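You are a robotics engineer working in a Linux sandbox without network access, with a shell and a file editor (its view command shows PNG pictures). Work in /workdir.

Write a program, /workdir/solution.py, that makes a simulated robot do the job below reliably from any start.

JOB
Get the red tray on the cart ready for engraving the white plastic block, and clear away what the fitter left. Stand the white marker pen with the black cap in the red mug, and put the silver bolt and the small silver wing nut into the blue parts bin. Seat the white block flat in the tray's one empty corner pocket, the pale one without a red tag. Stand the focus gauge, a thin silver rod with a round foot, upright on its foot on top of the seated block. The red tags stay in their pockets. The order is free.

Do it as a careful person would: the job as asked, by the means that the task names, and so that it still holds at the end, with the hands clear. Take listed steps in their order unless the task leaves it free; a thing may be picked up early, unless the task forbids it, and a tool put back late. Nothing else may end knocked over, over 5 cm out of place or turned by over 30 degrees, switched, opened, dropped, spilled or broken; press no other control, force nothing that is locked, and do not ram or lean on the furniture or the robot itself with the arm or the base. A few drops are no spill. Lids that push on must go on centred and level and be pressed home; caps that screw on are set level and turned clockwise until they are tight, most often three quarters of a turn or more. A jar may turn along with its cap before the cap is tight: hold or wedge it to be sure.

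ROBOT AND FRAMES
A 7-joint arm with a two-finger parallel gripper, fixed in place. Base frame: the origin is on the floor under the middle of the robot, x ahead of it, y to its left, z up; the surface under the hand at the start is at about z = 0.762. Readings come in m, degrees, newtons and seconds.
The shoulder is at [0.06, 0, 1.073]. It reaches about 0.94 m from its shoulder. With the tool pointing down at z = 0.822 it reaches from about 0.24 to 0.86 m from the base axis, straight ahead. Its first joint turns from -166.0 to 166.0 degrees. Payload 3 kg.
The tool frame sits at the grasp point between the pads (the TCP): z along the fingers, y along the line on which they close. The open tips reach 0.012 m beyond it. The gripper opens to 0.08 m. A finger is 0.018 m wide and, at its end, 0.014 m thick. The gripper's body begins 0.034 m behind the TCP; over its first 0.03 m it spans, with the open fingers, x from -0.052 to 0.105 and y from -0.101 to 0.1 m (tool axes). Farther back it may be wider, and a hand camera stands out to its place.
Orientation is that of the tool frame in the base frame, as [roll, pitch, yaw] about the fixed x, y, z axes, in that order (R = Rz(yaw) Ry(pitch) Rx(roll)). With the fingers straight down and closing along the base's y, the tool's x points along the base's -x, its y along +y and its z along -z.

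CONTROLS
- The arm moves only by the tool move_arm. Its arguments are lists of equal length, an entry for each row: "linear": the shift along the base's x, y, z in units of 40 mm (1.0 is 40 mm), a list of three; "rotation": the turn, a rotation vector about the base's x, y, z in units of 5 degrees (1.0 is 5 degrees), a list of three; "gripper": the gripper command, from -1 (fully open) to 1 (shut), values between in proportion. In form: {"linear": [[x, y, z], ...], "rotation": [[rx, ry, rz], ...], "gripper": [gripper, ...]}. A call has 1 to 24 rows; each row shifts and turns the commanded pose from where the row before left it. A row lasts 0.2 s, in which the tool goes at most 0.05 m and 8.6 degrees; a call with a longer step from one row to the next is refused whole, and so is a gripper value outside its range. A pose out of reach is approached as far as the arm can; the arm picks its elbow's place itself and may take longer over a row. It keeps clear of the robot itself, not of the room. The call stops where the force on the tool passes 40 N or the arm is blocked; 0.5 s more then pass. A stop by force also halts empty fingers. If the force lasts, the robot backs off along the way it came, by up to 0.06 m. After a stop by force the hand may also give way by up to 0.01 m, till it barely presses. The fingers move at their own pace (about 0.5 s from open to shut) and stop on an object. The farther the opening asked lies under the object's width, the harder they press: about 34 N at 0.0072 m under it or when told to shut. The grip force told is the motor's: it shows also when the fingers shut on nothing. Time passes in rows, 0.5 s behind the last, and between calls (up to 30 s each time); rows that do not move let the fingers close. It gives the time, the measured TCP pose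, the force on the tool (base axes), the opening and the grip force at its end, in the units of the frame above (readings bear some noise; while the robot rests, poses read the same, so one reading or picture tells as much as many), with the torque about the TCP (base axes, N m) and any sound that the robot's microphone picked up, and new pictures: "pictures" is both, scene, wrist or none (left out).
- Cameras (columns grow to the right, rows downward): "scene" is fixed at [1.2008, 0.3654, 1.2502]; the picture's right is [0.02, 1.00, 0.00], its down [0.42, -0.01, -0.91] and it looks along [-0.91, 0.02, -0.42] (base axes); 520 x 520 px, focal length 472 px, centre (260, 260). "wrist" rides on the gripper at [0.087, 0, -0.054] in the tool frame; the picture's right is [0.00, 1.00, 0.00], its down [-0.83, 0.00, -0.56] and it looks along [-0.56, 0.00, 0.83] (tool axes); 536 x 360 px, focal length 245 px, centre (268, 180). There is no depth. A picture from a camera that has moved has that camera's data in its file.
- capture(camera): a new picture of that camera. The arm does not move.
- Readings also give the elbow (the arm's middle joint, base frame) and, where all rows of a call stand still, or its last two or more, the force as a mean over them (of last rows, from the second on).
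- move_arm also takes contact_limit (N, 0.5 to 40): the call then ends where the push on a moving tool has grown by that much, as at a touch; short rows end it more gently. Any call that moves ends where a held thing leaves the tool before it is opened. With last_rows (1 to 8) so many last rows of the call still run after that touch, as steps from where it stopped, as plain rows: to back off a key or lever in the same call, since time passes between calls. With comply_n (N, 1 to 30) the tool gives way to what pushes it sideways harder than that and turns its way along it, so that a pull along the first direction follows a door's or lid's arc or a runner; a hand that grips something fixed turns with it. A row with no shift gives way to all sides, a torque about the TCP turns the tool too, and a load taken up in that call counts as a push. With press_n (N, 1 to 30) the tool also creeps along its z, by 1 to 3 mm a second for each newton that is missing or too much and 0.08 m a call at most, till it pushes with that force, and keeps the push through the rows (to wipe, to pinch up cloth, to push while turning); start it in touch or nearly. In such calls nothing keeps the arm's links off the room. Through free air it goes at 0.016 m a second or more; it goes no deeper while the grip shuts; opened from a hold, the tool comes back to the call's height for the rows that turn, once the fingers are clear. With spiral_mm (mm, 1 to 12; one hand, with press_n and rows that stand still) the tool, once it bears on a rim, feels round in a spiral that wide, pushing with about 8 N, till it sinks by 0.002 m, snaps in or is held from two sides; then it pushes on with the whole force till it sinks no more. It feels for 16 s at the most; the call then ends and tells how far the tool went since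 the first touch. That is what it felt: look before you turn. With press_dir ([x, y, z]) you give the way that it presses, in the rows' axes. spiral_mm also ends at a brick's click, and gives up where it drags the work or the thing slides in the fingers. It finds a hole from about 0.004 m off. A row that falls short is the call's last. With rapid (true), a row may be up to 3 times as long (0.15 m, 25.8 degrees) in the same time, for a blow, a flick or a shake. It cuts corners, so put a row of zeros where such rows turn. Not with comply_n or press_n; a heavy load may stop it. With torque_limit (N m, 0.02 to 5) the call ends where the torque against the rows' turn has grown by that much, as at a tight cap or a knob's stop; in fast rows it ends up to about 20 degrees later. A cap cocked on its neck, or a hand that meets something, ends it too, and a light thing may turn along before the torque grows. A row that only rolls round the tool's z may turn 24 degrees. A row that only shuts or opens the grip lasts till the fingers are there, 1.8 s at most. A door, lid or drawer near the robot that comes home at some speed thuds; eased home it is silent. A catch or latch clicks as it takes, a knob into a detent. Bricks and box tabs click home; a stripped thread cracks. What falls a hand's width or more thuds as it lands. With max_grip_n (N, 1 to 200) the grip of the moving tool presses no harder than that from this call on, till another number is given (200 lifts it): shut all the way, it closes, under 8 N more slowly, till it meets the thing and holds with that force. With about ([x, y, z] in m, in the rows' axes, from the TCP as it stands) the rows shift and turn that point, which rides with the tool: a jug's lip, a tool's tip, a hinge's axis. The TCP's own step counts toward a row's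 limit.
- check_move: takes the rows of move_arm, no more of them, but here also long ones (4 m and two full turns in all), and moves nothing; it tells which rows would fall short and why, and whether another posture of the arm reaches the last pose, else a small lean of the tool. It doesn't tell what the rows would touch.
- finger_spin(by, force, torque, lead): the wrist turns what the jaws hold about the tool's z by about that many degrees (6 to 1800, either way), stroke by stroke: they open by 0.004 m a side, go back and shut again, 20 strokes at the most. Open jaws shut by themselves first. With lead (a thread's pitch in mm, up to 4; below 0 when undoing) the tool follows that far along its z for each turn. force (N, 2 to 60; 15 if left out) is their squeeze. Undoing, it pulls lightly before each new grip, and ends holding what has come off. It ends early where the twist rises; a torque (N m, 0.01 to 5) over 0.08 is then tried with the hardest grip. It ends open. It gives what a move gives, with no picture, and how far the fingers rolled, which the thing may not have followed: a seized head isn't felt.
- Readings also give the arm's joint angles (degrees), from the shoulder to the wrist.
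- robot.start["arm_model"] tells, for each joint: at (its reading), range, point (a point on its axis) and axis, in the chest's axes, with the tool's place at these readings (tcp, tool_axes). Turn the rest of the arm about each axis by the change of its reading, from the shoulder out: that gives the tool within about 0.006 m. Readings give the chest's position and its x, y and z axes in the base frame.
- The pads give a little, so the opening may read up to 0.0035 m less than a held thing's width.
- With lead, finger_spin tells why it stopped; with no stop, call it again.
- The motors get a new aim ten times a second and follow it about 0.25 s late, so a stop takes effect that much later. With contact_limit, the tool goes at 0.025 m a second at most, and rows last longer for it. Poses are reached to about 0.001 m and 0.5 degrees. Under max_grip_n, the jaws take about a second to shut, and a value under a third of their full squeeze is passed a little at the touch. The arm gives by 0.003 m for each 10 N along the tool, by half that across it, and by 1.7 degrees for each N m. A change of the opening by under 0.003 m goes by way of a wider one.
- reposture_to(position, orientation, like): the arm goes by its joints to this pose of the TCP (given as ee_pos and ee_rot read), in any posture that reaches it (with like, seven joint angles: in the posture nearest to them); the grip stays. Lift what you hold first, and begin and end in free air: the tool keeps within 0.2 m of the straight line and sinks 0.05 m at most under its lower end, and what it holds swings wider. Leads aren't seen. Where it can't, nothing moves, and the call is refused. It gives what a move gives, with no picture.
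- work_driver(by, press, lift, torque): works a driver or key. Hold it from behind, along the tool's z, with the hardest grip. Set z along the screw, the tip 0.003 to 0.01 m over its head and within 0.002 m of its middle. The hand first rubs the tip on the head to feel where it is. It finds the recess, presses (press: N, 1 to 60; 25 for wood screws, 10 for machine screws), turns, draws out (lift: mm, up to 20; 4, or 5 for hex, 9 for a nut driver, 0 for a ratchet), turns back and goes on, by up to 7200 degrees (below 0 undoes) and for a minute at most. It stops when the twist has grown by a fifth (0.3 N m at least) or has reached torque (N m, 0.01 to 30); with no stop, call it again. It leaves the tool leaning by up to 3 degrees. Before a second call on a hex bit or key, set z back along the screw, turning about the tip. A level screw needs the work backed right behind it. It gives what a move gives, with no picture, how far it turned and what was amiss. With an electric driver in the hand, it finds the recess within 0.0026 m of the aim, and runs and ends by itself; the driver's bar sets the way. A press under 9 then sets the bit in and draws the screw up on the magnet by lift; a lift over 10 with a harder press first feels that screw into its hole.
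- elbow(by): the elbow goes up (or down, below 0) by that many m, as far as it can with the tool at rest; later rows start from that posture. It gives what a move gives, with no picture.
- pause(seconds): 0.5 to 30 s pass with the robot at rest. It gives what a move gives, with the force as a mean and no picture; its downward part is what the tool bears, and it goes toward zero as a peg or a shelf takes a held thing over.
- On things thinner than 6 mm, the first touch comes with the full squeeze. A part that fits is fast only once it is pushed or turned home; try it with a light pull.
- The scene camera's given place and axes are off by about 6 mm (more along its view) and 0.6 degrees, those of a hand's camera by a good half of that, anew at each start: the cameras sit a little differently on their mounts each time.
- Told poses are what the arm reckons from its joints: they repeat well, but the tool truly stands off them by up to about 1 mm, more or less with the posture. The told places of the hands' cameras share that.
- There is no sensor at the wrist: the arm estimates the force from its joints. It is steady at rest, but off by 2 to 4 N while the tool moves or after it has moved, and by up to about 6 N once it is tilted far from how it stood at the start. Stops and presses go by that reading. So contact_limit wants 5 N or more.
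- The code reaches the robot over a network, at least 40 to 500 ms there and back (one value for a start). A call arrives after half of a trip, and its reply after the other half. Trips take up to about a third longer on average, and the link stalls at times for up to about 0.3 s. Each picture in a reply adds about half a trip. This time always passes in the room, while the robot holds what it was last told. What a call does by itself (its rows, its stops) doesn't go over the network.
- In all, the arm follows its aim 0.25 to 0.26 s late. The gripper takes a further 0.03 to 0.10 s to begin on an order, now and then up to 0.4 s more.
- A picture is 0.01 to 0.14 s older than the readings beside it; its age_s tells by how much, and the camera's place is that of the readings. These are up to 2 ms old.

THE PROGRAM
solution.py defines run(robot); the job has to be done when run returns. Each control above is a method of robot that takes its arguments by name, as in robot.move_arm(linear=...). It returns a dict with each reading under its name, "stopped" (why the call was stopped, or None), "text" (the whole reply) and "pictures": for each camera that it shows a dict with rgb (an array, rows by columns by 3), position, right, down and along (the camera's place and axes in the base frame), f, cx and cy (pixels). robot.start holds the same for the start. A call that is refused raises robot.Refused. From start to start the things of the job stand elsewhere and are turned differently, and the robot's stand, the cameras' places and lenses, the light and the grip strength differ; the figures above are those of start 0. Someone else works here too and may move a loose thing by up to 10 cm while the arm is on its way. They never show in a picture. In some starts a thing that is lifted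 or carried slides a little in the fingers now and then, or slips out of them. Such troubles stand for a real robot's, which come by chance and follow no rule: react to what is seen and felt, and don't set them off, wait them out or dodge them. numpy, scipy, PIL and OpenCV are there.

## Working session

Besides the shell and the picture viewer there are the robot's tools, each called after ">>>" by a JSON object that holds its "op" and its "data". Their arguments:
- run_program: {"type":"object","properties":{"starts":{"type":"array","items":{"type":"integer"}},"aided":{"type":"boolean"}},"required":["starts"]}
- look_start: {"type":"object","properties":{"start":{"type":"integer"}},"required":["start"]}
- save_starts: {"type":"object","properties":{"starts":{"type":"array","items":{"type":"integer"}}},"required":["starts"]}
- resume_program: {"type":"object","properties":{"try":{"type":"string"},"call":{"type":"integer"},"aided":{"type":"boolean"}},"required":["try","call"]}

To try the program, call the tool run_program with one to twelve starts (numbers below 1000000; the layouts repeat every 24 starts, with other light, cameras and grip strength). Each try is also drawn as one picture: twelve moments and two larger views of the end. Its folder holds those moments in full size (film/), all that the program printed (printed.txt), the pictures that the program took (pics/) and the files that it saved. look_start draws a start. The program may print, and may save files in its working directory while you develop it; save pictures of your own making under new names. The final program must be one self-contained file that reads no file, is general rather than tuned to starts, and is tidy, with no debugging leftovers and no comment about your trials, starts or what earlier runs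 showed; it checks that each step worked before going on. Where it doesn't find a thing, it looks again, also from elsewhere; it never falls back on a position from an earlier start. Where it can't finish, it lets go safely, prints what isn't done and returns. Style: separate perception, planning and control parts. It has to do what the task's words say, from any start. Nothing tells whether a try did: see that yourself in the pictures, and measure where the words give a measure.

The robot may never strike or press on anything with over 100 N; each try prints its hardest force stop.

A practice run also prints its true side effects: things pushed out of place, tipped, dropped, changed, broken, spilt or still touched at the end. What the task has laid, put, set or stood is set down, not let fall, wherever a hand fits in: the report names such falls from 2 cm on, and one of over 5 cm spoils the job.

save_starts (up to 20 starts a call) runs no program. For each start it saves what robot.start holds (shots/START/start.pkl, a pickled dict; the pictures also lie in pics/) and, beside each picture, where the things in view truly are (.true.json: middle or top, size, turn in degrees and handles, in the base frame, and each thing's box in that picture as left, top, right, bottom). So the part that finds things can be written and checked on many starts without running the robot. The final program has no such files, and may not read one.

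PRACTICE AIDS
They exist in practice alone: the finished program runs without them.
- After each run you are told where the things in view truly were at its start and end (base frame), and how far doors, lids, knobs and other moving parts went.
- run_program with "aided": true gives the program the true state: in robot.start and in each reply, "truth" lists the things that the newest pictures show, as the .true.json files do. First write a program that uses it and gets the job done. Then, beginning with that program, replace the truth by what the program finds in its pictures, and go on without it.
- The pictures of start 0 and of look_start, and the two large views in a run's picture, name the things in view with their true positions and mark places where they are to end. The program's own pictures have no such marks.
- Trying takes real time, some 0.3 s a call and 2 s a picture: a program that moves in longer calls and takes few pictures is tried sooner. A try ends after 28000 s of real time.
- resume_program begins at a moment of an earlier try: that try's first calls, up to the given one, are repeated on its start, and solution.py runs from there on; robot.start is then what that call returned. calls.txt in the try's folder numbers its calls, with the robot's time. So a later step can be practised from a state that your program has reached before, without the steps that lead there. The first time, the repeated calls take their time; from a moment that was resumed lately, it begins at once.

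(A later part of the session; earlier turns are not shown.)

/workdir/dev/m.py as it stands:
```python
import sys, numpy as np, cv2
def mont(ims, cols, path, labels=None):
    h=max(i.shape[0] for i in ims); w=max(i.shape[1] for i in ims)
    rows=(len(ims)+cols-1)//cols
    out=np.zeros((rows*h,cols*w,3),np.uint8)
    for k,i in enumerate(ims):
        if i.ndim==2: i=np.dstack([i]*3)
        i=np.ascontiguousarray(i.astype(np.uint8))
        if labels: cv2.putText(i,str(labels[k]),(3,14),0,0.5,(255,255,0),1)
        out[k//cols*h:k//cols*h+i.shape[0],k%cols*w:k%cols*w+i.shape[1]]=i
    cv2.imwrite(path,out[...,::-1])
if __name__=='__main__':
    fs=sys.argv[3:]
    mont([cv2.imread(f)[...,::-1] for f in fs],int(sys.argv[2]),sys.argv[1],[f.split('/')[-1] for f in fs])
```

>>> {"op": "run_program", "data": {"starts": [7,8,9,10,11,12,13,14,15,16], "aided": true}}

```text
start 7: the program crashed; ended at 0 s after 0 calls; force stops 0; side effects: none; picture: runs/008_start7/film.png
truly, at the start (base frame, m): marker pen middle [0.367, 0.562, 0.778], turned -45.0 degrees; red mug middle [0.058, 0.493, 0.811], turned -162.0 degrees; bolt middle [0.621, 0.566, 0.778], turned -45.0 degrees; parts bin middle [0.508, 0.173, 0.824], turned 127.0 degrees; wing nut middle [0.486, 0.705, 0.779], turned -45.0 degrees; white plastic block middle [0.36, 0.35, 0.769], turned -5.0 degrees; red tray corner pocket top [0.54, 0.445, 0.766], turned -41.0 degrees; focus gauge middle [0.303, 0.292, 0.798], turned 124.0 degrees; nut middle [0.455, 0.154, 0.77], turned -134.0 degrees; nut middle [0.437, 0.177, 0.77], turned -95.0 degrees; nut middle [0.475, 0.129, 0.77], turned -123.0 degrees; nut middle [0.498, 0.147, 0.77], turned -129.0 degrees; nut middle [0.428, 0.133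, 0.77], turned -129.0 degrees; nut middle [0.41, 0.158, 0.77], turned -142.0 degrees; nut middle [0.448, 0.107, 0.77], turned -139.0 degrees; nut middle [0.493, 0.107, 0.77], turned -113.0 degrees
truly, at the end (base frame, m): marker pen middle [0.367, 0.562, 0.778], turned -45.0 degrees; red mug middle [0.058, 0.493, 0.811], turned -162.0 degrees; bolt middle [0.621, 0.566, 0.778], turned -45.0 degrees; parts bin middle [0.508, 0.173, 0.824], turned 127.0 degrees; wing nut middle [0.486, 0.705, 0.779], turned -45.0 degrees; white plastic block middle [0.36, 0.35, 0.769], turned -5.0 degrees; red tray corner pocket top [0.54, 0.445, 0.766], turned -41.0 degrees; focus gauge middle [0.303, 0.292, 0.798], turned 124.0 degrees; nut middle [0.455, 0.154, 0.77], turned -134.0 degrees; nut middle [0.437, 0.177, 0.77], turned -95.0 degrees; nut middle [0.475, 0.129, 0.77], turned -123.0 degrees; nut middle [0.498, 0.147, 0.77], turned -129.0 degrees; nut middle [0.428, 0.133, 0.77], turned -129.0 degrees; nut middle [0.41, 0.158, 0.77], turned -142.0 degrees; nut middle [0.448, 0.107, 0.77], turned -139.0 degrees; nut middle [0.493, 0.107, 0.77], turned -113.0 degrees
Traceback (most recent call last):
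  File "solution.py", line 613
    load=a.load
IndentationError: unexpected indent

start 8: the program crashed; ended at 0 s after 0 calls; force stops 0; side effects: none; picture: runs/008_start8/film.png
truly, at the start (base frame, m): marker pen middle [0.367, 0.562, 0.778], turned -45.0 degrees; red mug middle [0.082, 0.439, 0.811], turned -45.0 degrees; bolt middle [0.621, 0.566, 0.778], turned -45.0 degrees; parts bin middle [0.525, 0.036, 0.824], turned 66.0 degrees; wing nut middle [0.486, 0.705, 0.779], turned -45.0 degrees; white plastic block middle [0.429, 0.257, 0.769], turned 34.0 degrees; red tray corner pocket top [0.54, 0.445, 0.766], turned -42.0 degrees; focus gauge middle [0.227, 0.327, 0.798], turned -116.0 degrees
truly, at the end (base frame, m): marker pen middle [0.367, 0.562, 0.778], turned -45.0 degrees; red mug middle [0.082, 0.439, 0.811], turned -45.0 degrees; bolt middle [0.621, 0.566, 0.778], turned -45.0 degrees; parts bin middle [0.525, 0.036, 0.824], turned 66.0 degrees; wing nut middle [0.486, 0.705, 0.779], turned -45.0 degrees; white plastic block middle [0.429, 0.257, 0.769], turned 34.0 degrees; red tray corner pocket top [0.54, 0.445, 0.766], turned -42.0 degrees; focus gauge middle [0.227, 0.327, 0.798], turned -116.0 degrees
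Traceback (most recent call last):
  File "solution.py", line 613
    load=a.load
IndentationError: unexpected indent

start 9: the program crashed; ended at 0 s after 0 calls; force stops 0; side effects: none; picture: runs/008_start9/film.png
truly, at the start (base frame, m): marker pen middle [0.527, -0.403, 0.778], turned -135.0 degrees; red mug middle [0.485, -0.083, 0.811], turned -42.0 degrees; bolt middle [0.531, -0.656, 0.778], turned -135.0 degrees; parts bin middle [0.094, -0.647, 0.824], turned 138.0 degrees; wing nut middle [0.67, -0.521, 0.779], turned -135.0 degrees; white plastic block middle [0.218, -0.513, 0.769], turned 110.0 degrees; red tray corner pocket top [0.41, -0.575, 0.766], turned -131.0 degrees; focus gauge middle [0.289, -0.278, 0.798], turned 102.0 degrees
truly, at the end (base frame, m): marker pen middle [0.527, -0.403, 0.778], turned -135.0 degrees; red mug middle [0.485, -0.083, 0.811], turned -42.0 degrees; bolt middle [0.531, -0.656, 0.778], turned -135.0 degrees; parts bin middle [0.094, -0.647, 0.824], turned 138.0 degrees; wing nut middle [0.67, -0.521, 0.779], turned -135.0 degrees; white plastic block middle [0.218, -0.513, 0.769], turned 110.0 degrees; red tray corner pocket top [0.41, -0.575, 0.766], turned -131.0 degrees; focus gauge middle [0.289, -0.278, 0.798], turned 102.0 degrees
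Traceback (most recent call last):
  File "solution.py", line 613
    load=a.load
IndentationError: unexpected indent

start 10: the program crashed; ended at 0 s after 0 calls; force stops 0; side effects: none; picture: runs/008_start10/film.png
truly, at the start (base frame, m): marker pen middle [0.657, 0.138, 0.778], turned -90.0 degrees; red mug middle [0.396, 0.308, 0.811], turned 92.0 degrees; bolt middle [0.839, -0.039, 0.778], turned -90.0 degrees; parts bin middle [0.532, -0.322, 0.824], turned -176.0 degrees; wing nut middle [0.842, 0.155, 0.779], turned -90.0 degrees; white plastic block middle [0.507, 0.038, 0.769], turned -111.0 degrees; red tray corner pocket top [0.696, -0.067, 0.766], turned -87.0 degrees; focus gauge middle [0.436, 0.016, 0.798], turned -40.0 degrees
truly, at the end (base frame, m): marker pen middle [0.657, 0.138, 0.778], turned -90.0 degrees; red mug middle [0.396, 0.308, 0.811], turned 92.0 degrees; bolt middle [0.839, -0.039, 0.778], turned -90.0 degrees; parts bin middle [0.532, -0.322, 0.824], turned -176.0 degrees; wing nut middle [0.842, 0.155, 0.779], turned -90.0 degrees; white plastic block middle [0.507, 0.038, 0.769], turned -111.0 degrees; red tray corner pocket top [0.696, -0.067, 0.766], turned -87.0 degrees; focus gauge middle [0.436, 0.016, 0.798], turned -40.0 degrees
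Traceback (most recent call last):
  File "solution.py", line 613
    load=a.load
IndentationError: unexpected indent

start 11: the program crashed; ended at 0 s after 0 calls; force stops 0; side effects: none; picture: runs/008_start11/film.png
truly, at the start (base frame, m): marker pen middle [0.332, 0.597, 0.778], turned -45.0 degrees; red mug middle [0.175, 0.317, 0.811], turned 146.0 degrees; bolt middle [0.586, 0.601, 0.778], turned -45.0 degrees; parts bin middle [0.487, 0.159, 0.824], turned -57.0 degrees; wing nut middle [0.451, 0.74, 0.779], turned -45.0 degrees; white plastic block middle [0.284, 0.39, 0.769], turned 172.0 degrees; red tray corner pocket top [0.504, 0.48, 0.766], turned -42.0 degrees; focus gauge middle [0.336, 0.199, 0.798], turned 91.0 degrees; red tag blank middle [0.381, 0.589, 0.768], turned -42.0 degrees; red tag blank middle [0.443, 0.535, 0.768], turned -42.0 degrees; red tag blank middle [0.319, 0.644, 0.768], turned -42.0 degrees; red tag blank middle [0.417, 0.631, 0.768], turned -42.0 degrees; red tag blank middle [0.479, 0.576, 0.768], turned -42.0 degrees; red tag blank middle [0.356, 0.685, 0.768], turned -42.0 degrees; red tray middle [0.474, 0.632, 0.765], turned -42.0 degrees
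truly, at the end (base frame, m): marker pen middle [0.332, 0.597, 0.778], turned -45.0 degrees; red mug middle [0.175, 0.317, 0.811], turned 146.0 degrees; bolt middle [0.586, 0.601, 0.778], turned -45.0 degrees; parts bin middle [0.487, 0.159, 0.824], turned -57.0 degrees; wing nut middle [0.451, 0.74, 0.779], turned -45.0 degrees; white plastic block middle [0.284, 0.39, 0.769], turned 172.0 degrees; red tray corner pocket top [0.504, 0.48, 0.766], turned -42.0 degrees; focus gauge middle [0.336, 0.199, 0.798], turned 91.0 degrees; red tag blank middle [0.381, 0.589, 0.768], turned -42.0 degrees; red tag blank middle [0.443, 0.535, 0.768], turned -42.0 degrees; red tag blank middle [0.319, 0.644, 0.768], turned -42.0 degrees; red tag blank middle [0.417, 0.631, 0.768], turned -42.0 degrees; red tag blank middle [0.479, 0.576, 0.768], turned -42.0 degrees; red tag blank middle [0.356, 0.685, 0.768], turned -42.0 degrees; red tray middle [0.474, 0.632, 0.765], turned -42.0 degrees
Traceback (most recent call last):
  File "solution.py", line 613
    load=a.load
IndentationError: unexpected indent

start 12: the program crashed; ended at 0 s after 0 calls; force stops 0; side effects: none; picture: runs/008_start12/film.png
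truly, at the start (base frame, m): marker pen middle [0.607, 0.087, 0.778], turned -90.0 degrees; red mug middle [0.313, 0.312, 0.811], turned 95.0 degrees; bolt middle [0.789, -0.089, 0.778], turned -90.0 degrees; parts bin middle [0.405, -0.325, 0.824], turned 16.0 degrees; wing nut middle [0.792, 0.105, 0.779], turned -90.0 degrees; white plastic block middle [0.623, -0.26, 0.769], turned 128.0 degrees; red tray corner pocket top [0.646, -0.117, 0.766], turned -87.0 degrees; focus gauge middle [0.41, 0.049, 0.798], turned -58.0 degrees
truly, at the end (base frame, m): marker pen middle [0.607, 0.087, 0.778], turned -90.0 degrees; red mug middle [0.313, 0.312, 0.811], turned 95.0 degrees; bolt middle [0.789, -0.089, 0.778], turned -90.0 degrees; parts bin middle [0.405, -0.325, 0.824], turned 16.0 degrees; wing nut middle [0.792, 0.105, 0.779], turned -90.0 degrees; white plastic block middle [0.623, -0.26, 0.769], turned 128.0 degrees; red tray corner pocket top [0.646, -0.117, 0.766], turned -87.0 degrees; focus gauge middle [0.41, 0.049, 0.798], turned -58.0 degrees
Traceback (most recent call last):
  File "solution.py", line 613
    load=a.load
IndentationError: unexpected indent

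start 13: the program crashed; ended at 0 s after 0 calls; force stops 0; side effects: none; picture: runs/008_start13/film.png
truly, at the start (base frame, m): marker pen middle [0.562, -0.297, 0.778], turned -135.0 degrees; red mug middle [0.544, -0.032, 0.811], turned 113.0 degrees; bolt middle [0.566, -0.55, 0.778], turned -135.0 degrees; parts bin middle [0.04, -0.458, 0.824], turned 40.0 degrees; wing nut middle [0.705, -0.415, 0.779], turned -135.0 degrees; white plastic block middle [0.265, -0.422, 0.769], turned -160.0 degrees; red tray corner pocket top [0.445, -0.469, 0.766], turned -131.0 degrees; focus gauge middle [0.329, -0.371, 0.798], turned 8.0 degrees
truly, at the end (base frame, m): marker pen middle [0.562, -0.297, 0.778], turned -135.0 degrees; red mug middle [0.544, -0.032, 0.811], turned 113.0 degrees; bolt middle [0.566, -0.55, 0.778], turned -135.0 degrees; parts bin middle [0.04, -0.458, 0.824], turned 40.0 degrees; wing nut middle [0.705, -0.415, 0.779], turned -135.0 degrees; white plastic block middle [0.265, -0.422, 0.769], turned -160.0 degrees; red tray corner pocket top [0.445, -0.469, 0.766], turned -131.0 degrees; focus gauge middle [0.329, -0.371, 0.798], turned 8.0 degrees
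Traceback (most recent call last):
  File "solution.py", line 613
    load=a.load
IndentationError: unexpected indent

start 14: the program crashed; ended at 0 s after 0 calls; force stops 0; side effects: none; picture: runs/008_start14/film.png
truly, at the start (base frame, m): marker pen middle [0.607, 0.188, 0.778], turned -90.0 degrees; red mug middle [0.397, 0.324, 0.811], turned 93.0 degrees; bolt middle [0.789, 0.011, 0.778], turned -90.0 degrees; parts bin middle [0.378, -0.365, 0.824], turned 40.0 degrees; wing nut middle [0.792, 0.205, 0.779], turned -90.0 degrees; white plastic block middle [0.373, -0.007, 0.769], turned 6.0 degrees; red tray corner pocket top [0.646, -0.017, 0.766], turned -87.0 degrees; focus gauge middle [0.494, 0.024, 0.798], turned -46.0 degrees
truly, at the end (base frame, m): marker pen middle [0.607, 0.188, 0.778], turned -90.0 degrees; red mug middle [0.397, 0.324, 0.811], turned 93.0 degrees; bolt middle [0.789, 0.011, 0.778], turned -90.0 degrees; parts bin middle [0.378, -0.365, 0.824], turned 40.0 degrees; wing nut middle [0.792, 0.205, 0.779], turned -90.0 degrees; white plastic block middle [0.373, -0.007, 0.769], turned 6.0 degrees; red tray corner pocket top [0.646, -0.017, 0.766], turned -87.0 degrees; focus gauge middle [0.494, 0.024, 0.798], turned -46.0 degrees
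Traceback (most recent call last):
  File "solution.py", line 613
    load=a.load
IndentationError: unexpected indent

start 15: the program crashed; ended at 0 s after 0 calls; force stops 0; side effects: none; picture: runs/008_start15/film.png
truly, at the start (base frame, m): marker pen middle [0.367, 0.562, 0.778], turned -45.0 degrees; red mug middle [0.071, 0.666, 0.811], turned -125.0 degrees; bolt middle [0.621, 0.566, 0.778], turned -45.0 degrees; parts bin middle [0.679, -0.006, 0.824], turned -32.0 degrees; wing nut middle [0.486, 0.705, 0.779], turned -45.0 degrees; white plastic block middle [0.523, 0.291, 0.769], turned -14.0 degrees; red tray corner pocket top [0.54, 0.445, 0.766], turned -42.0 degrees; focus gauge middle [0.423, 0.158, 0.798], turned -170.0 degrees; nut middle [0.678, 0.022, 0.77], turned 73.0 degrees; nut middle [0.693, 0.047, 0.77], turned 78.0 degrees; nut middle [0.711, 0.077, 0.77], turned 62.0 degrees; nut middle [0.721, 0.031, 0.77], turned 67.0 degrees; nut middle [0.738, 0.06, 0.77], turned 72.0 degrees; nut middle [0.746, 0.016, 0.77], turned 106.0 degrees; nut middle [0.765, 0.044, 0.77], turned 60.0 degrees
truly, at the end (base frame, m): marker pen middle [0.367, 0.562, 0.778], turned -45.0 degrees; red mug middle [0.071, 0.666, 0.811], turned -125.0 degrees; bolt middle [0.621, 0.566, 0.778], turned -45.0 degrees; parts bin middle [0.679, -0.006, 0.824], turned -32.0 degrees; wing nut middle [0.486, 0.705, 0.779], turned -45.0 degrees; white plastic block middle [0.523, 0.291, 0.769], turned -14.0 degrees; red tray corner pocket top [0.54, 0.445, 0.766], turned -42.0 degrees; focus gauge middle [0.423, 0.158, 0.798], turned -170.0 degrees; nut middle [0.678, 0.022, 0.77], turned 73.0 degrees; nut middle [0.693, 0.047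, 0.77], turned 78.0 degrees; nut middle [0.711, 0.077, 0.77], turned 62.0 degrees; nut middle [0.721, 0.031, 0.77], turned 67.0 degrees; nut middle [0.738, 0.06, 0.77], turned 72.0 degrees; nut middle [0.746, 0.016, 0.77], turned 106.0 degrees; nut middle [0.765, 0.044, 0.77], turned 60.0 degrees
Traceback (most recent call last):
  File "solution.py", line 613
    load=a.load
IndentationError: unexpected indent

start 16: the program crashed; ended at 0 s after 0 calls; force stops 0; side effects: none; picture: runs/008_start16/film.png
truly, at the start (base frame, m): marker pen middle [0.657, 0.187, 0.778], turned -90.0 degrees; red mug middle [0.339, 0.263, 0.811], turned -117.0 degrees; bolt middle [0.839, 0.011, 0.778], turned -90.0 degrees; parts bin middle [0.531, -0.303, 0.824], turned -21.0 degrees; wing nut middle [0.842, 0.205, 0.779], turned -90.0 degrees; white plastic block middle [0.56, -0.125, 0.769], turned 4.0 degrees; red tray corner pocket top [0.696, -0.017, 0.766], turned -87.0 degrees; focus gauge middle [0.548, 0.096, 0.798], turned 167.0 degrees
truly, at the end (base frame, m): marker pen middle [0.657, 0.187, 0.778], turned -90.0 degrees; red mug middle [0.339, 0.263, 0.811], turned -117.0 degrees; bolt middle [0.839, 0.011, 0.778], turned -90.0 degrees; parts bin middle [0.531, -0.303, 0.824], turned -21.0 degrees; wing nut middle [0.842, 0.205, 0.779], turned -90.0 degrees; white plastic block middle [0.56, -0.125, 0.769], turned 4.0 degrees; red tray corner pocket top [0.696, -0.017, 0.766], turned -87.0 degrees; focus gauge middle [0.548, 0.096, 0.798], turned 167.0 degrees
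Traceback (most recent call last):
  File "solution.py", line 613
    load=a.load
IndentationError: unexpected indent
```

```bash
cd /workdir && rm -rf runs/008_* && sed -i 's/^         load=a.load/        load=a.load/' dev/job_truth.py && cat dev/src/{0_head,2_plan,3_control}.py dev/job_truth.py > solution.py && python -c "import solution; print('ok')" && sed -n '/def ok/,/def run(s)/p' dev/job_truth.py | head -60
```

```text
ok
    def ok(s,tool):
        a=s.arm; r=a.can_follow(s.plan.swing(a.pose,tool.raised(0.14),a.joints[6])+[tool])
        if not r: print('x',end='')
        return r
    def top(s,p,tag,dist=0.3):
        az=s.kin.azimuth(p); tw=split_turn(s.arm.pose.R)[1]
        c=[viewpoint(p-b*unit(p*[1,1,0]),hand_turn(y,pi),dist) for b in(0,.05,.1) for y in(tw,az,az+180) for pi in(25,15)]
        s.travel(s.plan.in_reach(c)[0]); s.look(tag)
    def choose(s,n):
        T=s.things; th=T[n]
        for g in s.plan.ranked(grasp_options(n,th,th.p[2]),n,th.p[2],s.arm.pose,0.12):
            load=Load(n,Pose(g.tool.p,turn(Z,-g.skew)@g.tool.R).inverse()@th,g.width)
            if not s.ok(g.tool): continue
            T.pop(n); p=next((p for p in s.plan.ranked(s.places(load),n,0.769,g.tool,0.15) if s.ok(p.tool)),None); T[n]=th
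            if p: return g,load
        raise Trouble('no grasp '+n)
    def pick(s,n):
        a=s.arm
        for k in range(5):
            g,load=s.choose(n); before=s.things[n]
            a.set_opening(g.opening)
            s.travel(g.tool.raised(0.14)); s.look('high '+n)
            if s.things[n].distance(before)>0.004: continue
            a.follow([g.tool.raised(0.05)]); s.look('low '+n)
            if s.things[n].distance(before)>0.004: continue
            a.follow([g.tool.raised(0.03)]); t=a.follow([g.tool],a.SLOW,feel=True)
            a.set_opening(0); print(n,a.opening,t or '',end='; ')
            if abs(a.opening-g.width)<0.006:
                load.in_tool=a.pose.inverse()@g.tool@load.in_tool; load.width=a.opening; a.load=load; s.things.pop(n)
                a.follow([a.pose.raised(0.05)],0.02); s.look('lifted '+n); return
            a.set_opening(g.opening); a.follow([a.pose.raised(0.1)]); s.look('missed')
        raise Trouble('no pick')
    def place(s,n):
        a=s.arm; tgt={'pen':'mug','block':'pocket','gauge':'block'}.get(n,'bin'); hov={'mug':0.125,'bin':0.17,'pocket':0.06,'block':0.05}[tgt]
        for k in range(4):
            p=next((p for p in s.plan.ranked(s.places(a.load),n,0.769,a.pose,hov) if s.ok(p.tool)),None); before=s.things[tgt]
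            if p is None: raise Trouble('no place')
            h=p.tool.raised(hov)
            if n=='pen': h=Pose(h.p-0.06*unit(h.R[:,2]*[1,1,0]),h.R)
            s.travel(h); s.look('over '+n)
            if s.things[tgt].distance(before)<0.004: break
        a.follow([p.tool.raised(hov),p.tool.raised(0.02 if tgt!='bin' else 0.05)],0.02); s.look('near '+n)
        t=a.follow([p.tool.raised(-0.004 if tgt!='bin' else 0)],0.004 if tgt!='bin' else a.SLOW,feel=True)
        load=a.load
        s.done.add(n); 
        if tgt in('pocket','block'): s.things[n]=p.tool@load.in_tool; s.done.discard(n)
        a.set_opening(p.opening); a.follow([a.pose.raised(0.03),a.pose.raised(hov+.02)],0.02); s.look('after '+n); s.top(s.things[tgt].p,'verify '+n,0.34 if tgt in('bin','mug') else 0.26)
    def run(s):
```

>>> {"op": "run_program", "data": {"starts": [7,8,9,10,11,12,13,14], "aided": true}}

```text
start 7: the program ran to its end; ended at 96 s after 95 calls; force stops 0; side effects: none; picture: runs/009_start7/film.png
truly, at the start (base frame, m): marker pen middle [0.367, 0.562, 0.778], turned -45.0 degrees; red mug middle [0.058, 0.493, 0.811], turned -162.0 degrees; bolt middle [0.621, 0.566, 0.778], turned -45.0 degrees; parts bin middle [0.508, 0.173, 0.824], turned 127.0 degrees; wing nut middle [0.486, 0.705, 0.779], turned -45.0 degrees; white plastic block middle [0.36, 0.35, 0.769], turned -5.0 degrees; red tray corner pocket top [0.54, 0.445, 0.766], turned -41.0 degrees; focus gauge middle [0.303, 0.292, 0.798], turned 124.0 degrees; nut middle [0.455, 0.154, 0.77], turned -134.0 degrees; nut middle [0.437, 0.177, 0.77], turned -95.0 degrees; nut middle [0.475, 0.129, 0.77], turned -123.0 degrees; nut middle [0.498, 0.147, 0.77], turned -129.0 degrees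; nut middle [0.428, 0.133, 0.77], turned -129.0 degrees; nut middle [0.41, 0.158, 0.77], turned -142.0 degrees; nut middle [0.448, 0.107, 0.77], turned -139.0 degrees; nut middle [0.493, 0.107, 0.77], turned -113.0 degrees
truly, at the end (base frame, m): marker pen middle [0.367, 0.562, 0.778], turned -45.0 degrees; red mug middle [0.058, 0.493, 0.811], turned -162.0 degrees; bolt middle [0.57, 0.174, 0.773], turned -54.0 degrees; parts bin middle [0.508, 0.173, 0.824], turned 127.0 degrees; wing nut middle [0.572, 0.229, 0.776], turned 153.0 degrees; white plastic block middle [0.36, 0.35, 0.769], turned -5.0 degrees; red tray corner pocket top [0.54, 0.445, 0.766], turned -41.0 degrees; focus gauge middle [0.303, 0.292, 0.798], turned 124.0 degrees; nut middle [0.518, 0.122, 0.77], turned -95.0 degrees; nut middle [0.498, 0.147, 0.77], turned -129.0 degrees; nut middle [0.493, 0.107, 0.77], turned -113.0 degrees; nut middle [0.475, 0.129, 0.77], turned -123.0 degrees; nut middle [0.455, 0.154, 0.77], turned -134.0 degrees; nut middle [0.469, 0.088, 0.77], turned -109.0 degrees; nut middle [0.448, 0.107, 0.77], turned -139.0 degrees; nut middle [0.437, 0.177, 0.77], turned -95.0 degrees
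bolt 0.0087 ;    inhand over bolt [-1.  1.  0.] 26 21 0.0086
   inhand near bolt [-0.  1.  1.] 26 22 0.0086
nut 0.0367 ;    LOST nut [0.55 0.16 0.85] over nut
TROUBLE no grasp nut

start 8: the program ran to its end; ended at 219 s after 155 calls; force stops 0; side effects: none; picture: runs/009_start8/film.png
truly, at the start (base frame, m): marker pen middle [0.367, 0.562, 0.778], turned -45.0 degrees; red mug middle [0.082, 0.439, 0.811], turned -45.0 degrees; bolt middle [0.621, 0.566, 0.778], turned -45.0 degrees; parts bin middle [0.525, 0.036, 0.824], turned 66.0 degrees; wing nut middle [0.486, 0.705, 0.779], turned -45.0 degrees; white plastic block middle [0.429, 0.257, 0.769], turned 34.0 degrees; red tray corner pocket top [0.54, 0.445, 0.766], turned -42.0 degrees; focus gauge middle [0.227, 0.327, 0.798], turned -116.0 degrees
truly, at the end (base frame, m): marker pen middle [0.367, 0.562, 0.778], turned -45.0 degrees; red mug middle [0.082, 0.439, 0.811], turned -45.0 degrees; parts bin middle [0.525, 0.036, 0.824], turned 66.0 degrees; wing nut middle [0.584, 0.345, 0.772], turned 155.0 degrees; white plastic block middle [0.429, 0.257, 0.769], turned 34.0 degrees; red tray corner pocket top [0.54, 0.445, 0.766], turned -42.0 degrees; focus gauge middle [0.227, 0.327, 0.798], turned -116.0 degrees; red tag blank middle [0.576, 0.486, 0.768], turned -41.0 degrees; red tag blank middle [0.478, 0.499, 0.768], turned -41.0 degrees; red tag blank middle [0.628, 0.543, 0.768], turned -42.0 degrees; red tag blank middle [0.515, 0.541, 0.768], turned -41.0 degrees; red tag blank middle [0.664, 0.585, 0.768], turned -41.0 degrees; red tag blank middle [0.565, 0.599, 0.768], turned -41.0 degrees; red tray middle [0.509, 0.597, 0.765], turned -42.0 degrees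; red tag blank middle [0.416, 0.554, 0.768], turned -41.0 degrees; red tag blank middle [0.453, 0.595, 0.768], turned -41.0 degrees
bolt 0.0085 ;    LOST bolt [0.63 0.56 0.83] low bolt
bolt 0.0083 ;    LOST bolt [0.63 0.56 0.83] low bolt
bolt 0.0083 ; nut 0.0365 ;    LOST nut [0.63 0.23 0.92] lifted nut
nut 0.0131 ; TROUBLE the arm did not get there (out of reach)

start 9: the program ran to its end; ended at 354 s after 288 calls; force stops 0; side effects: focus gauge tipped; picture: runs/009_start9/film.png
truly, at the start (base frame, m): marker pen middle [0.527, -0.403, 0.778], turned -135.0 degrees; red mug middle [0.485, -0.083, 0.811], turned -42.0 degrees; bolt middle [0.531, -0.656, 0.778], turned -135.0 degrees; parts bin middle [0.094, -0.647, 0.824], turned 138.0 degrees; wing nut middle [0.67, -0.521, 0.779], turned -135.0 degrees; white plastic block middle [0.218, -0.513, 0.769], turned 110.0 degrees; red tray corner pocket top [0.41, -0.575, 0.766], turned -131.0 degrees; focus gauge middle [0.289, -0.278, 0.798], turned 102.0 degrees
truly, at the end (base frame, m): marker pen middle [0.481, -0.057, 0.834], turned -135.0 degrees; red mug middle [0.485, -0.083, 0.811], turned -42.0 degrees; parts bin middle [0.094, -0.647, 0.824], turned 138.0 degrees; white plastic block middle [0.411, -0.575, 0.773], turned 49.0 degrees; red tray corner pocket top [0.41, -0.575, 0.766], turned -131.0 degrees; focus gauge middle [0.316, -0.406, 0.771], turned -156.0 degrees; red tag blank middle [0.464, -0.513, 0.768], turned -131.0 degrees; red tag blank middle [0.519, -0.452, 0.768], turned -131.0 degrees; red tag blank middle [0.505, -0.55, 0.768], turned -131.0 degrees; red tag blank middle [0.451, -0.612, 0.768], turned -131.0 degrees; red tag blank middle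 [0.573, -0.39, 0.768], turned -131.0 degrees; red tag blank middle [0.56, -0.488, 0.768], turned -131.0 degrees; red tray middle [0.562, -0.544, 0.765], turned -131.0 degrees; red tag blank middle [0.615, -0.426, 0.768], turned -131.0 degrees; red tag blank middle [0.563, -0.601, 0.768], turned -131.0 degrees; red tag blank middle [0.508, -0.663, 0.768], turned -131.0 degrees
bolt 0.0086 ; nut 0.0368 ;    inhand over nut [-1.  0. -3.] 29 31 0.0368
pen 0.016 ;    inhand over pen [-2.  1.  3.] 77 72 0.016
   inhand near pen [-2.  1.  4.] 77 72 0.016
block 0.0716 ; gauge 0.0076 ;    LOST gauge [ 0.37 -0.46  0.88] lifted gauge
gauge 0.0 ; gauge 0.0 ; gauge 0.0 ; gauge 0.0 ; gauge 0.0 ; TROUBLE no pick

start 10: the program ran to its end; ended at 206 s after 205 calls; force stops 0; side effects: none; picture: runs/009_start10/film.png
truly, at the start (base frame, m): marker pen middle [0.657, 0.138, 0.778], turned -90.0 degrees; red mug middle [0.396, 0.308, 0.811], turned 92.0 degrees; bolt middle [0.839, -0.039, 0.778], turned -90.0 degrees; parts bin middle [0.532, -0.322, 0.824], turned -176.0 degrees; wing nut middle [0.842, 0.155, 0.779], turned -90.0 degrees; white plastic block middle [0.507, 0.038, 0.769], turned -111.0 degrees; red tray corner pocket top [0.696, -0.067, 0.766], turned -87.0 degrees; focus gauge middle [0.436, 0.016, 0.798], turned -40.0 degrees
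truly, at the end (base frame, m): marker pen middle [0.395, 0.304, 0.833], turned -88.0 degrees; red mug middle [0.396, 0.308, 0.811], turned 92.0 degrees; bolt middle [0.488, -0.264, 0.773], turned -169.0 degrees; parts bin middle [0.532, -0.322, 0.824], turned -176.0 degrees; white plastic block middle [0.697, -0.067, 0.773], turned -86.0 degrees; red tray corner pocket top [0.696, -0.067, 0.766], turned -86.0 degrees; focus gauge middle [0.697, -0.067, 0.817], turned -26.0 degrees; red tag blank middle [0.751, -0.064, 0.768], turned -86.0 degrees; red tag blank middle [0.691, 0.015, 0.768], turned -86.0 degrees; red tag blank middle [0.746, 0.018, 0.768], turned -86.0 degrees; red tag blank middle [0.828, -0.059, 0.768], turned -87.0 degrees; red tag blank middle [0.686, 0.097, 0.768], turned -86.0 degrees; red tray middle [0.782, 0.062, 0.765], turned -86.0 degrees; red tag blank middle [0.822, 0.024, 0.768], turned -87.0 degrees; red tag blank middle [0.741, 0.101, 0.768], turned -86.0 degrees; red tag blank middle [0.883, -0.056, 0.768], turned -86.0 degrees
bolt 0.0084 ; nut 0.0366 ; pen 0.0159 ; block 0.0435 ; gauge 0.0075 ;

start 11: the program ran to its end; ended at 308 s after 230 calls; force stops 0; side effects: none; picture: runs/009_start11/film.png
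truly, at the start (base frame, m): marker pen middle [0.332, 0.597, 0.778], turned -45.0 degrees; red mug middle [0.175, 0.317, 0.811], turned 146.0 degrees; bolt middle [0.586, 0.601, 0.778], turned -45.0 degrees; parts bin middle [0.487, 0.159, 0.824], turned -57.0 degrees; wing nut middle [0.451, 0.74, 0.779], turned -45.0 degrees; white plastic block middle [0.284, 0.39, 0.769], turned 172.0 degrees; red tray corner pocket top [0.504, 0.48, 0.766], turned -42.0 degrees; focus gauge middle [0.336, 0.199, 0.798], turned 91.0 degrees; red tag blank middle [0.381, 0.589, 0.768], turned -42.0 degrees; red tag blank middle [0.443, 0.535, 0.768], turned -42.0 degrees; red tag blank middle [0.319, 0.644, 0.768], turned -42.0 degrees; red tag blank middle [0.417, 0.631, 0.768], turned -42.0 degrees; red tag blank middle [0.479, 0.576, 0.768], turned -42.0 degrees; red tag blank middle [0.356, 0.685, 0.768], turned -42.0 degrees; red tray middle [0.474, 0.632, 0.765], turned -42.0 degrees
truly, at the end (base frame, m): red mug middle [0.175, 0.317, 0.811], turned 146.0 degrees; parts bin middle [0.487, 0.159, 0.824], turned -57.0 degrees; white plastic block middle [0.504, 0.482, 0.773], turned 139.0 degrees; red tray corner pocket top [0.504, 0.48, 0.766], turned -41.0 degrees; focus gauge middle [0.506, 0.481, 0.817], turned 139.0 degrees; red tag blank middle [0.541, 0.521, 0.768], turned -41.0 degrees; red tag blank middle [0.443, 0.535, 0.768], turned -41.0 degrees; red tag blank middle [0.479, 0.576, 0.768], turned -41.0 degrees; red tag blank middle [0.592, 0.579, 0.768], turned -41.0 degrees; red tray middle [0.474, 0.632, 0.765], turned -41.0 degrees; red tag blank middle [0.53, 0.634, 0.768], turned -41.0 degrees; red tag blank middle [0.381, 0.589, 0.768], turned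 -41.0 degrees; red tag blank middle [0.417, 0.631, 0.768], turned -41.0 degrees; red tag blank middle [0.628, 0.62, 0.768], turned -41.0 degrees; red tag blank middle [0.567, 0.675, 0.768], turned -41.0 degrees; red tag blank middle [0.468, 0.688, 0.768], turned -41.0 degrees
bolt 0.0084 ; nut 0.0367 ;    LOST nut [0.52 0.18 0.95] lifted nut
nut 0.0367 ; pen 0.0193 ;    inhand over pen [-2. -1.  2.] 71 72 0.0191
   inhand near pen [-2. -1.  2.] 71 72 0.0191
block 0.0435 ;    inhand over block [ 0. -1.  3.] 1 0 0.0433
gauge 0.0076 ;    inhand lifted gauge [ 4. -0.  1.] 2 0 0.0076
   inhand over gauge [ 3. -0. -0.] 2 0 0.0076
   inhand near gauge [ 3. -1. -0.] 3 0 0.0076

start 12: the program ran to its end; ended at 279 s after 227 calls; force stops 0; side effects: bolt was let fall 2 cm into its place; picture: runs/009_start12/film.png
truly, at the start (base frame, m): marker pen middle [0.607, 0.087, 0.778], turned -90.0 degrees; red mug middle [0.313, 0.312, 0.811], turned 95.0 degrees; bolt middle [0.789, -0.089, 0.778], turned -90.0 degrees; parts bin middle [0.405, -0.325, 0.824], turned 16.0 degrees; wing nut middle [0.792, 0.105, 0.779], turned -90.0 degrees; white plastic block middle [0.623, -0.26, 0.769], turned 128.0 degrees; red tray corner pocket top [0.646, -0.117, 0.766], turned -87.0 degrees; focus gauge middle [0.41, 0.049, 0.798], turned -58.0 degrees
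truly, at the end (base frame, m): marker pen middle [0.311, 0.313, 0.835], turned -84.0 degrees; red mug middle [0.313, 0.312, 0.811], turned 95.0 degrees; parts bin middle [0.405, -0.325, 0.824], turned 16.0 degrees; white plastic block middle [0.647, -0.117, 0.773], turned 92.0 degrees; red tray corner pocket top [0.646, -0.117, 0.766], turned -87.0 degrees; focus gauge middle [0.648, -0.118, 0.817], turned -58.0 degrees; red tag blank middle [0.701, -0.114, 0.768], turned -87.0 degrees; red tag blank middle [0.641, -0.035, 0.768], turned -87.0 degrees; red tag blank middle [0.696, -0.032, 0.768], turned -87.0 degrees; red tag blank middle [0.777, -0.11, 0.768], turned -86.0 degrees; red tray middle [0.732, 0.012, 0.765], turned -87.0 degrees; red tag blank middle [0.636, 0.047, 0.768], turned -87.0 degrees; red tag blank middle [0.773, -0.027, 0.768], turned -87.0 degrees; red tag blank middle [0.691, 0.051, 0.768], turned -87.0 degrees; red tag blank middle [0.833, -0.106, 0.768], turned -87.0 degrees; red tag blank middle [0.828, -0.024, 0.768], turned -87.0 degrees
bolt 0.0085 ;    LOST bolt [ 0.79 -0.1   0.83] low bolt
bolt 0.0089 True;    inhand lifted bolt [  0.  -0. -20.] 94 0 0.0089
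   inhand over bolt [  0.   1. -19.] 109 21 0.0086
   inhand near bolt [ -0.   0. -20.] 109 21 0.0086
nut 0.0365 ; pen 0.0158 ;    inhand over pen [-4.  1.  5.] 79 72 0.0158
   inhand near pen [-3.  1.  6.] 80 72 0.0158
block 0.0433 ;    inhand over block [-1. -1.  4.] 0 0 0.043
   inhand near block [-0. -1.  4.] 0 0 0.043
gauge 0.0074 ;

start 13: the program ran to its end; ended at 243 s after 203 calls; force stops 0; side effects: none; picture: runs/009_start13/film.png
truly, at the start (base frame, m): marker pen middle [0.562, -0.297, 0.778], turned -135.0 degrees; red mug middle [0.544, -0.032, 0.811], turned 113.0 degrees; bolt middle [0.566, -0.55, 0.778], turned -135.0 degrees; parts bin middle [0.04, -0.458, 0.824], turned 40.0 degrees; wing nut middle [0.705, -0.415, 0.779], turned -135.0 degrees; white plastic block middle [0.265, -0.422, 0.769], turned -160.0 degrees; red tray corner pocket top [0.445, -0.469, 0.766], turned -131.0 degrees; focus gauge middle [0.329, -0.371, 0.798], turned 8.0 degrees
truly, at the end (base frame, m): marker pen middle [0.561, -0.041, 0.833], turned -134.0 degrees; red mug middle [0.544, -0.032, 0.811], turned 113.0 degrees; parts bin middle [0.04, -0.458, 0.824], turned 40.0 degrees; white plastic block middle [0.446, -0.469, 0.773], turned -131.0 degrees; red tray corner pocket top [0.445, -0.469, 0.766], turned -131.0 degrees; focus gauge middle [0.447, -0.469, 0.817], turned 19.0 degrees; red tag blank middle [0.486, -0.505, 0.768], turned -131.0 degrees; red tag blank middle [0.5, -0.407, 0.768], turned -131.0 degrees; red tag blank middle [0.541, -0.444, 0.768], turned -131.0 degrees; red tag blank middle [0.544, -0.556, 0.768], turned -132.0 degrees; red tag blank middle [0.598, -0.495, 0.768], turned -131.0 degrees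; red tray middle [0.597, -0.438, 0.765], turned -131.0 degrees; red tag blank middle [0.554, -0.345, 0.768], turned -131.0 degrees; red tag blank middle [0.595, -0.382, 0.768], turned -131.0 degrees; red tag blank middle [0.585, -0.593, 0.768], turned -131.0 degrees; red tag blank middle [0.64, -0.531, 0.768], turned -131.0 degrees
bolt 0.0084 ; nut 0.0364 ; pen 0.0157 ; block 0.0434 ; gauge 0.0073 ;

start 14: the program ran to its end; ended at 95 s after 92 calls; force stops 0; side effects: none; picture: runs/009_start14/film.png
truly, at the start (base frame, m): marker pen middle [0.607, 0.188, 0.778], turned -90.0 degrees; red mug middle [0.397, 0.324, 0.811], turned 93.0 degrees; bolt middle [0.789, 0.011, 0.778], turned -90.0 degrees; parts bin middle [0.378, -0.365, 0.824], turned 40.0 degrees; wing nut middle [0.792, 0.205, 0.779], turned -90.0 degrees; white plastic block middle [0.373, -0.007, 0.769], turned 6.0 degrees; red tray corner pocket top [0.646, -0.017, 0.766], turned -87.0 degrees; focus gauge middle [0.494, 0.024, 0.798], turned -46.0 degrees
truly, at the end (base frame, m): marker pen middle [0.607, 0.188, 0.778], turned -90.0 degrees; red mug middle [0.397, 0.324, 0.811], turned 93.0 degrees; bolt middle [0.386, -0.434, 0.774], turned -150.0 degrees; parts bin middle [0.378, -0.365, 0.824], turned 40.0 degrees; wing nut middle [0.548, -0.397, 0.767], turned 173.0 degrees; white plastic block middle [0.373, -0.007, 0.769], turned 6.0 degrees; red tray corner pocket top [0.646, -0.017, 0.766], turned -86.0 degrees; focus gauge middle [0.494, 0.024, 0.798], turned -46.0 degrees; nut middle [0.379, -0.294, 0.77], turned 178.0 degrees; nut middle [0.352, -0.357, 0.77], turned 144.0 degrees; nut middle [0.357, -0.314, 0.77], turned 139.0 degrees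; nut middle [0.333, -0.335, 0.77], turned 149.0 degrees; nut middle [0.328, -0.378, 0.77], turned 178.0 degrees; nut middle [0.359, -0.268, 0.77], turned 131.0 degrees; nut middle [0.335, -0.288, 0.77], turned 143.0 degrees; nut middle [0.312, -0.354, 0.77], turned 160.0 degrees
bolt 0.0086 ; nut 0.0364 ;    LOST nut [ 0.49 -0.36  0.95] lifted nut
TROUBLE no grasp nut
```

```bash
cd /workdir && cat > dev/lost.py <<'E'
import pickle,sys,glob
sys.path.insert(0,'dev')
from m import mont
import numpy as np, cv2
N={'bolt':'bolt','nut':'wing nut','gauge':'focus gauge','pen':'marker pen','block':'white plastic block'}
ims=[];lab=[]
for r in sys.argv[1:]:
    L=pickle.load(open(r+'/log.pkl','rb'))
    for i,e in enumerate(L):
        if e['tag']=='lost':
            n=L[i-1]['tag'].split()[1]
            for j in range(i+1,min(i+4,len(L))):
                t=[x for x in L[j]['truth'] if x['name']==N[n]]
                if not t or j==i+2: continue
                t=t[0]; p=L[j]['picture']; R=np.column_stack([p['right'],p['down'],p['along']]); d=(np.array(t['centre'])-p['position'])@R
                u=d[:2]/d[2]*p['f']+[p['cx'],p['cy']]; h=int({'pen':.09,'gauge':.06,'block':.06}.get(n,.045)*p['f']/d[2])
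                c=cv2.getRectSubPix(p['rgb'],(2*h,2*h),tuple(map(float,u))); ims.append(cv2.resize(c,(230,230),interpolation=cv2.INTER_CUBIC)); lab.append(f"{r[-2:]} {j} {L[j]['tag']}")
                if j==i+1: print(r,j,n,t['centre'],t['size'],t['yaw'],t['tilt'],t['foot_top_z'])
mont(ims,7,'dev/a.png',lab)
E
python dev/lost.py runs/009_start{7,8,9,11,12,14} runs/007_start5 runs/006_start0; tail -5 runs/009_start8/calls.txt | cut -c1-300
```

```text
runs/009_start7 21 nut [0.572, 0.229, 0.776] [0.038, 0.012, 0.019] 153.0 0 [0.766, 0.785]
runs/009_start8 12 bolt [0.623, 0.565, 0.778] [0.058, 0.02, 0.017] -44.0 0 [0.769, 0.787]
runs/009_start8 16 bolt [0.645, 0.525, 0.778] [0.058, 0.02, 0.017] -61.0 1 [0.769, 0.787]
runs/009_start8 28 nut [0.583, 0.345, 0.772] [0.038, 0.012, 0.019] 154.0 180 [0.762, 0.781]
runs/009_start9 41 gauge [0.316, -0.406, 0.771] [0.026, 0.026, 0.072] -156.0 98 [0.753, 0.788]
runs/009_start11 20 nut [0.663, 0.26, 0.772] [0.038, 0.012, 0.019] -56.0 0 [0.762, 0.781]
runs/009_start12 12 bolt [0.789, -0.121, 0.797] [0.058, 0.02, 0.017] 12.0 94 [0.768, 0.827]
runs/009_start14 20 nut [0.548, -0.397, 0.767] [0.038, 0.012, 0.019] 173.0 114 [0.758, 0.777]
runs/007_start5 24 pen [0.358, 0.566, 0.778] [0.135, 0.02, 0.018] -44.0 18 [0.766, 0.789]
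151 211.5 s move_arm
152 213.8 s move_arm
153 215.3 s move_arm
154 217.1 s move_arm
155 218.8 s move_armTraceback (most recent call last):
  File "/workdir/dev/lost.py", line 11, in <module>
    n=L[i-1]['tag'].split()[1]
      ~~~~~~~~~~~~~~~~~~~~~^^^
IndexError: list index out of range
```

View /workdir/dev/a.png

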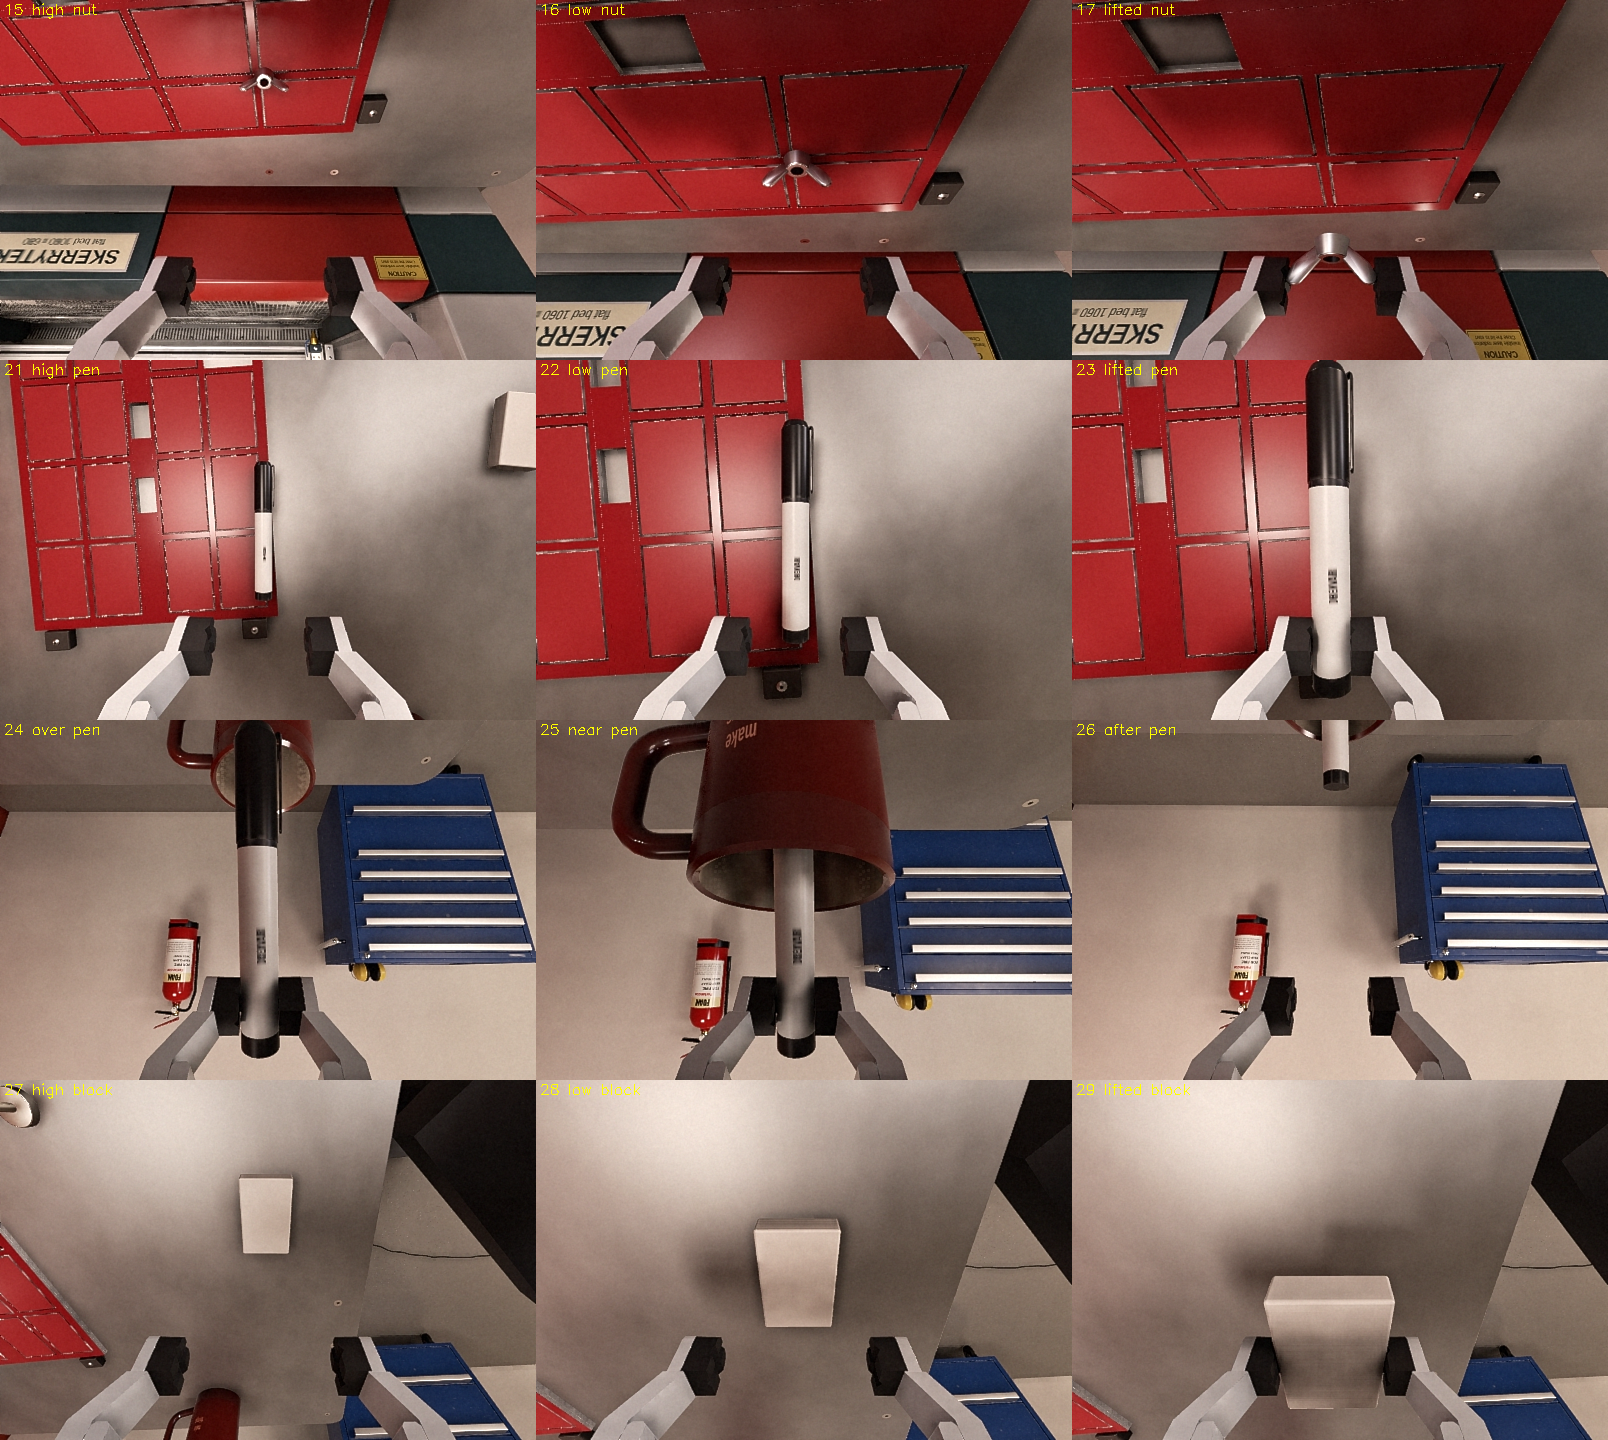

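```bash
cd /workdir && python dev/lost.py runs/009_start{7,8,9,11,12,14} >/dev/null; python - <<'E'
import pickle,numpy as np
for r,ids in(('009_start8',range(9,34)),):
    L=pickle.load(open(f'runs/{r}/log.pkl','rb'))
    for i in ids:
        if i<len(L): print(i,L[i]['tag'],np.round(L[i]['tool'][0],3),L[i]['opening'],end=' | ')
E
```

```text
9 high bolt [0.626 0.561 0.923] 0.0365 | 10 low bolt [0.626 0.561 0.834] 0.0365 | 11 lost [0.626 0.561 0.832] 0.0598 | 12 lost top [0.627 0.562 1.032] 0.0598 | 13 high bolt [0.628 0.559 0.924] 0.0358 | 14 low bolt [0.629 0.561 0.833] 0.0358 | 15 lost [0.628 0.56  0.833] 0.0602 | 16 lost top [0.629 0.562 1.032] 0.0602 | 17 high bolt [0.648 0.519 0.922] 0.0362 | 18 low bolt [0.649 0.519 0.833] 0.0362 | 19 lifted bolt [0.648 0.519 0.833] 0.0083 | 20 over bolt [ 0.555 -0.018  0.971] 0.0083 | 21 near bolt [ 0.554 -0.017  0.85 ] 0.0083 | 22 after bolt [ 0.553 -0.018  0.991] 0.0206 | 23 verify bolt [0.526 0.038 1.012] 0.0206 | 24 high nut [0.486 0.704 0.93 ] 0.0576 | 25 low nut [0.486 0.705 0.84 ] 0.0576 | 26 lifted nut [0.486 0.705 0.84 ] 0.0365 | 27 lost [0.626 0.235 0.919] 0.0602 | 28 lost top [0.624 0.233 1.032] 0.0602 | 29 high nut [0.583 0.344 0.923] 0.0582 | 30 low nut [0.583 0.345 0.833] 0.0582 | 
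```

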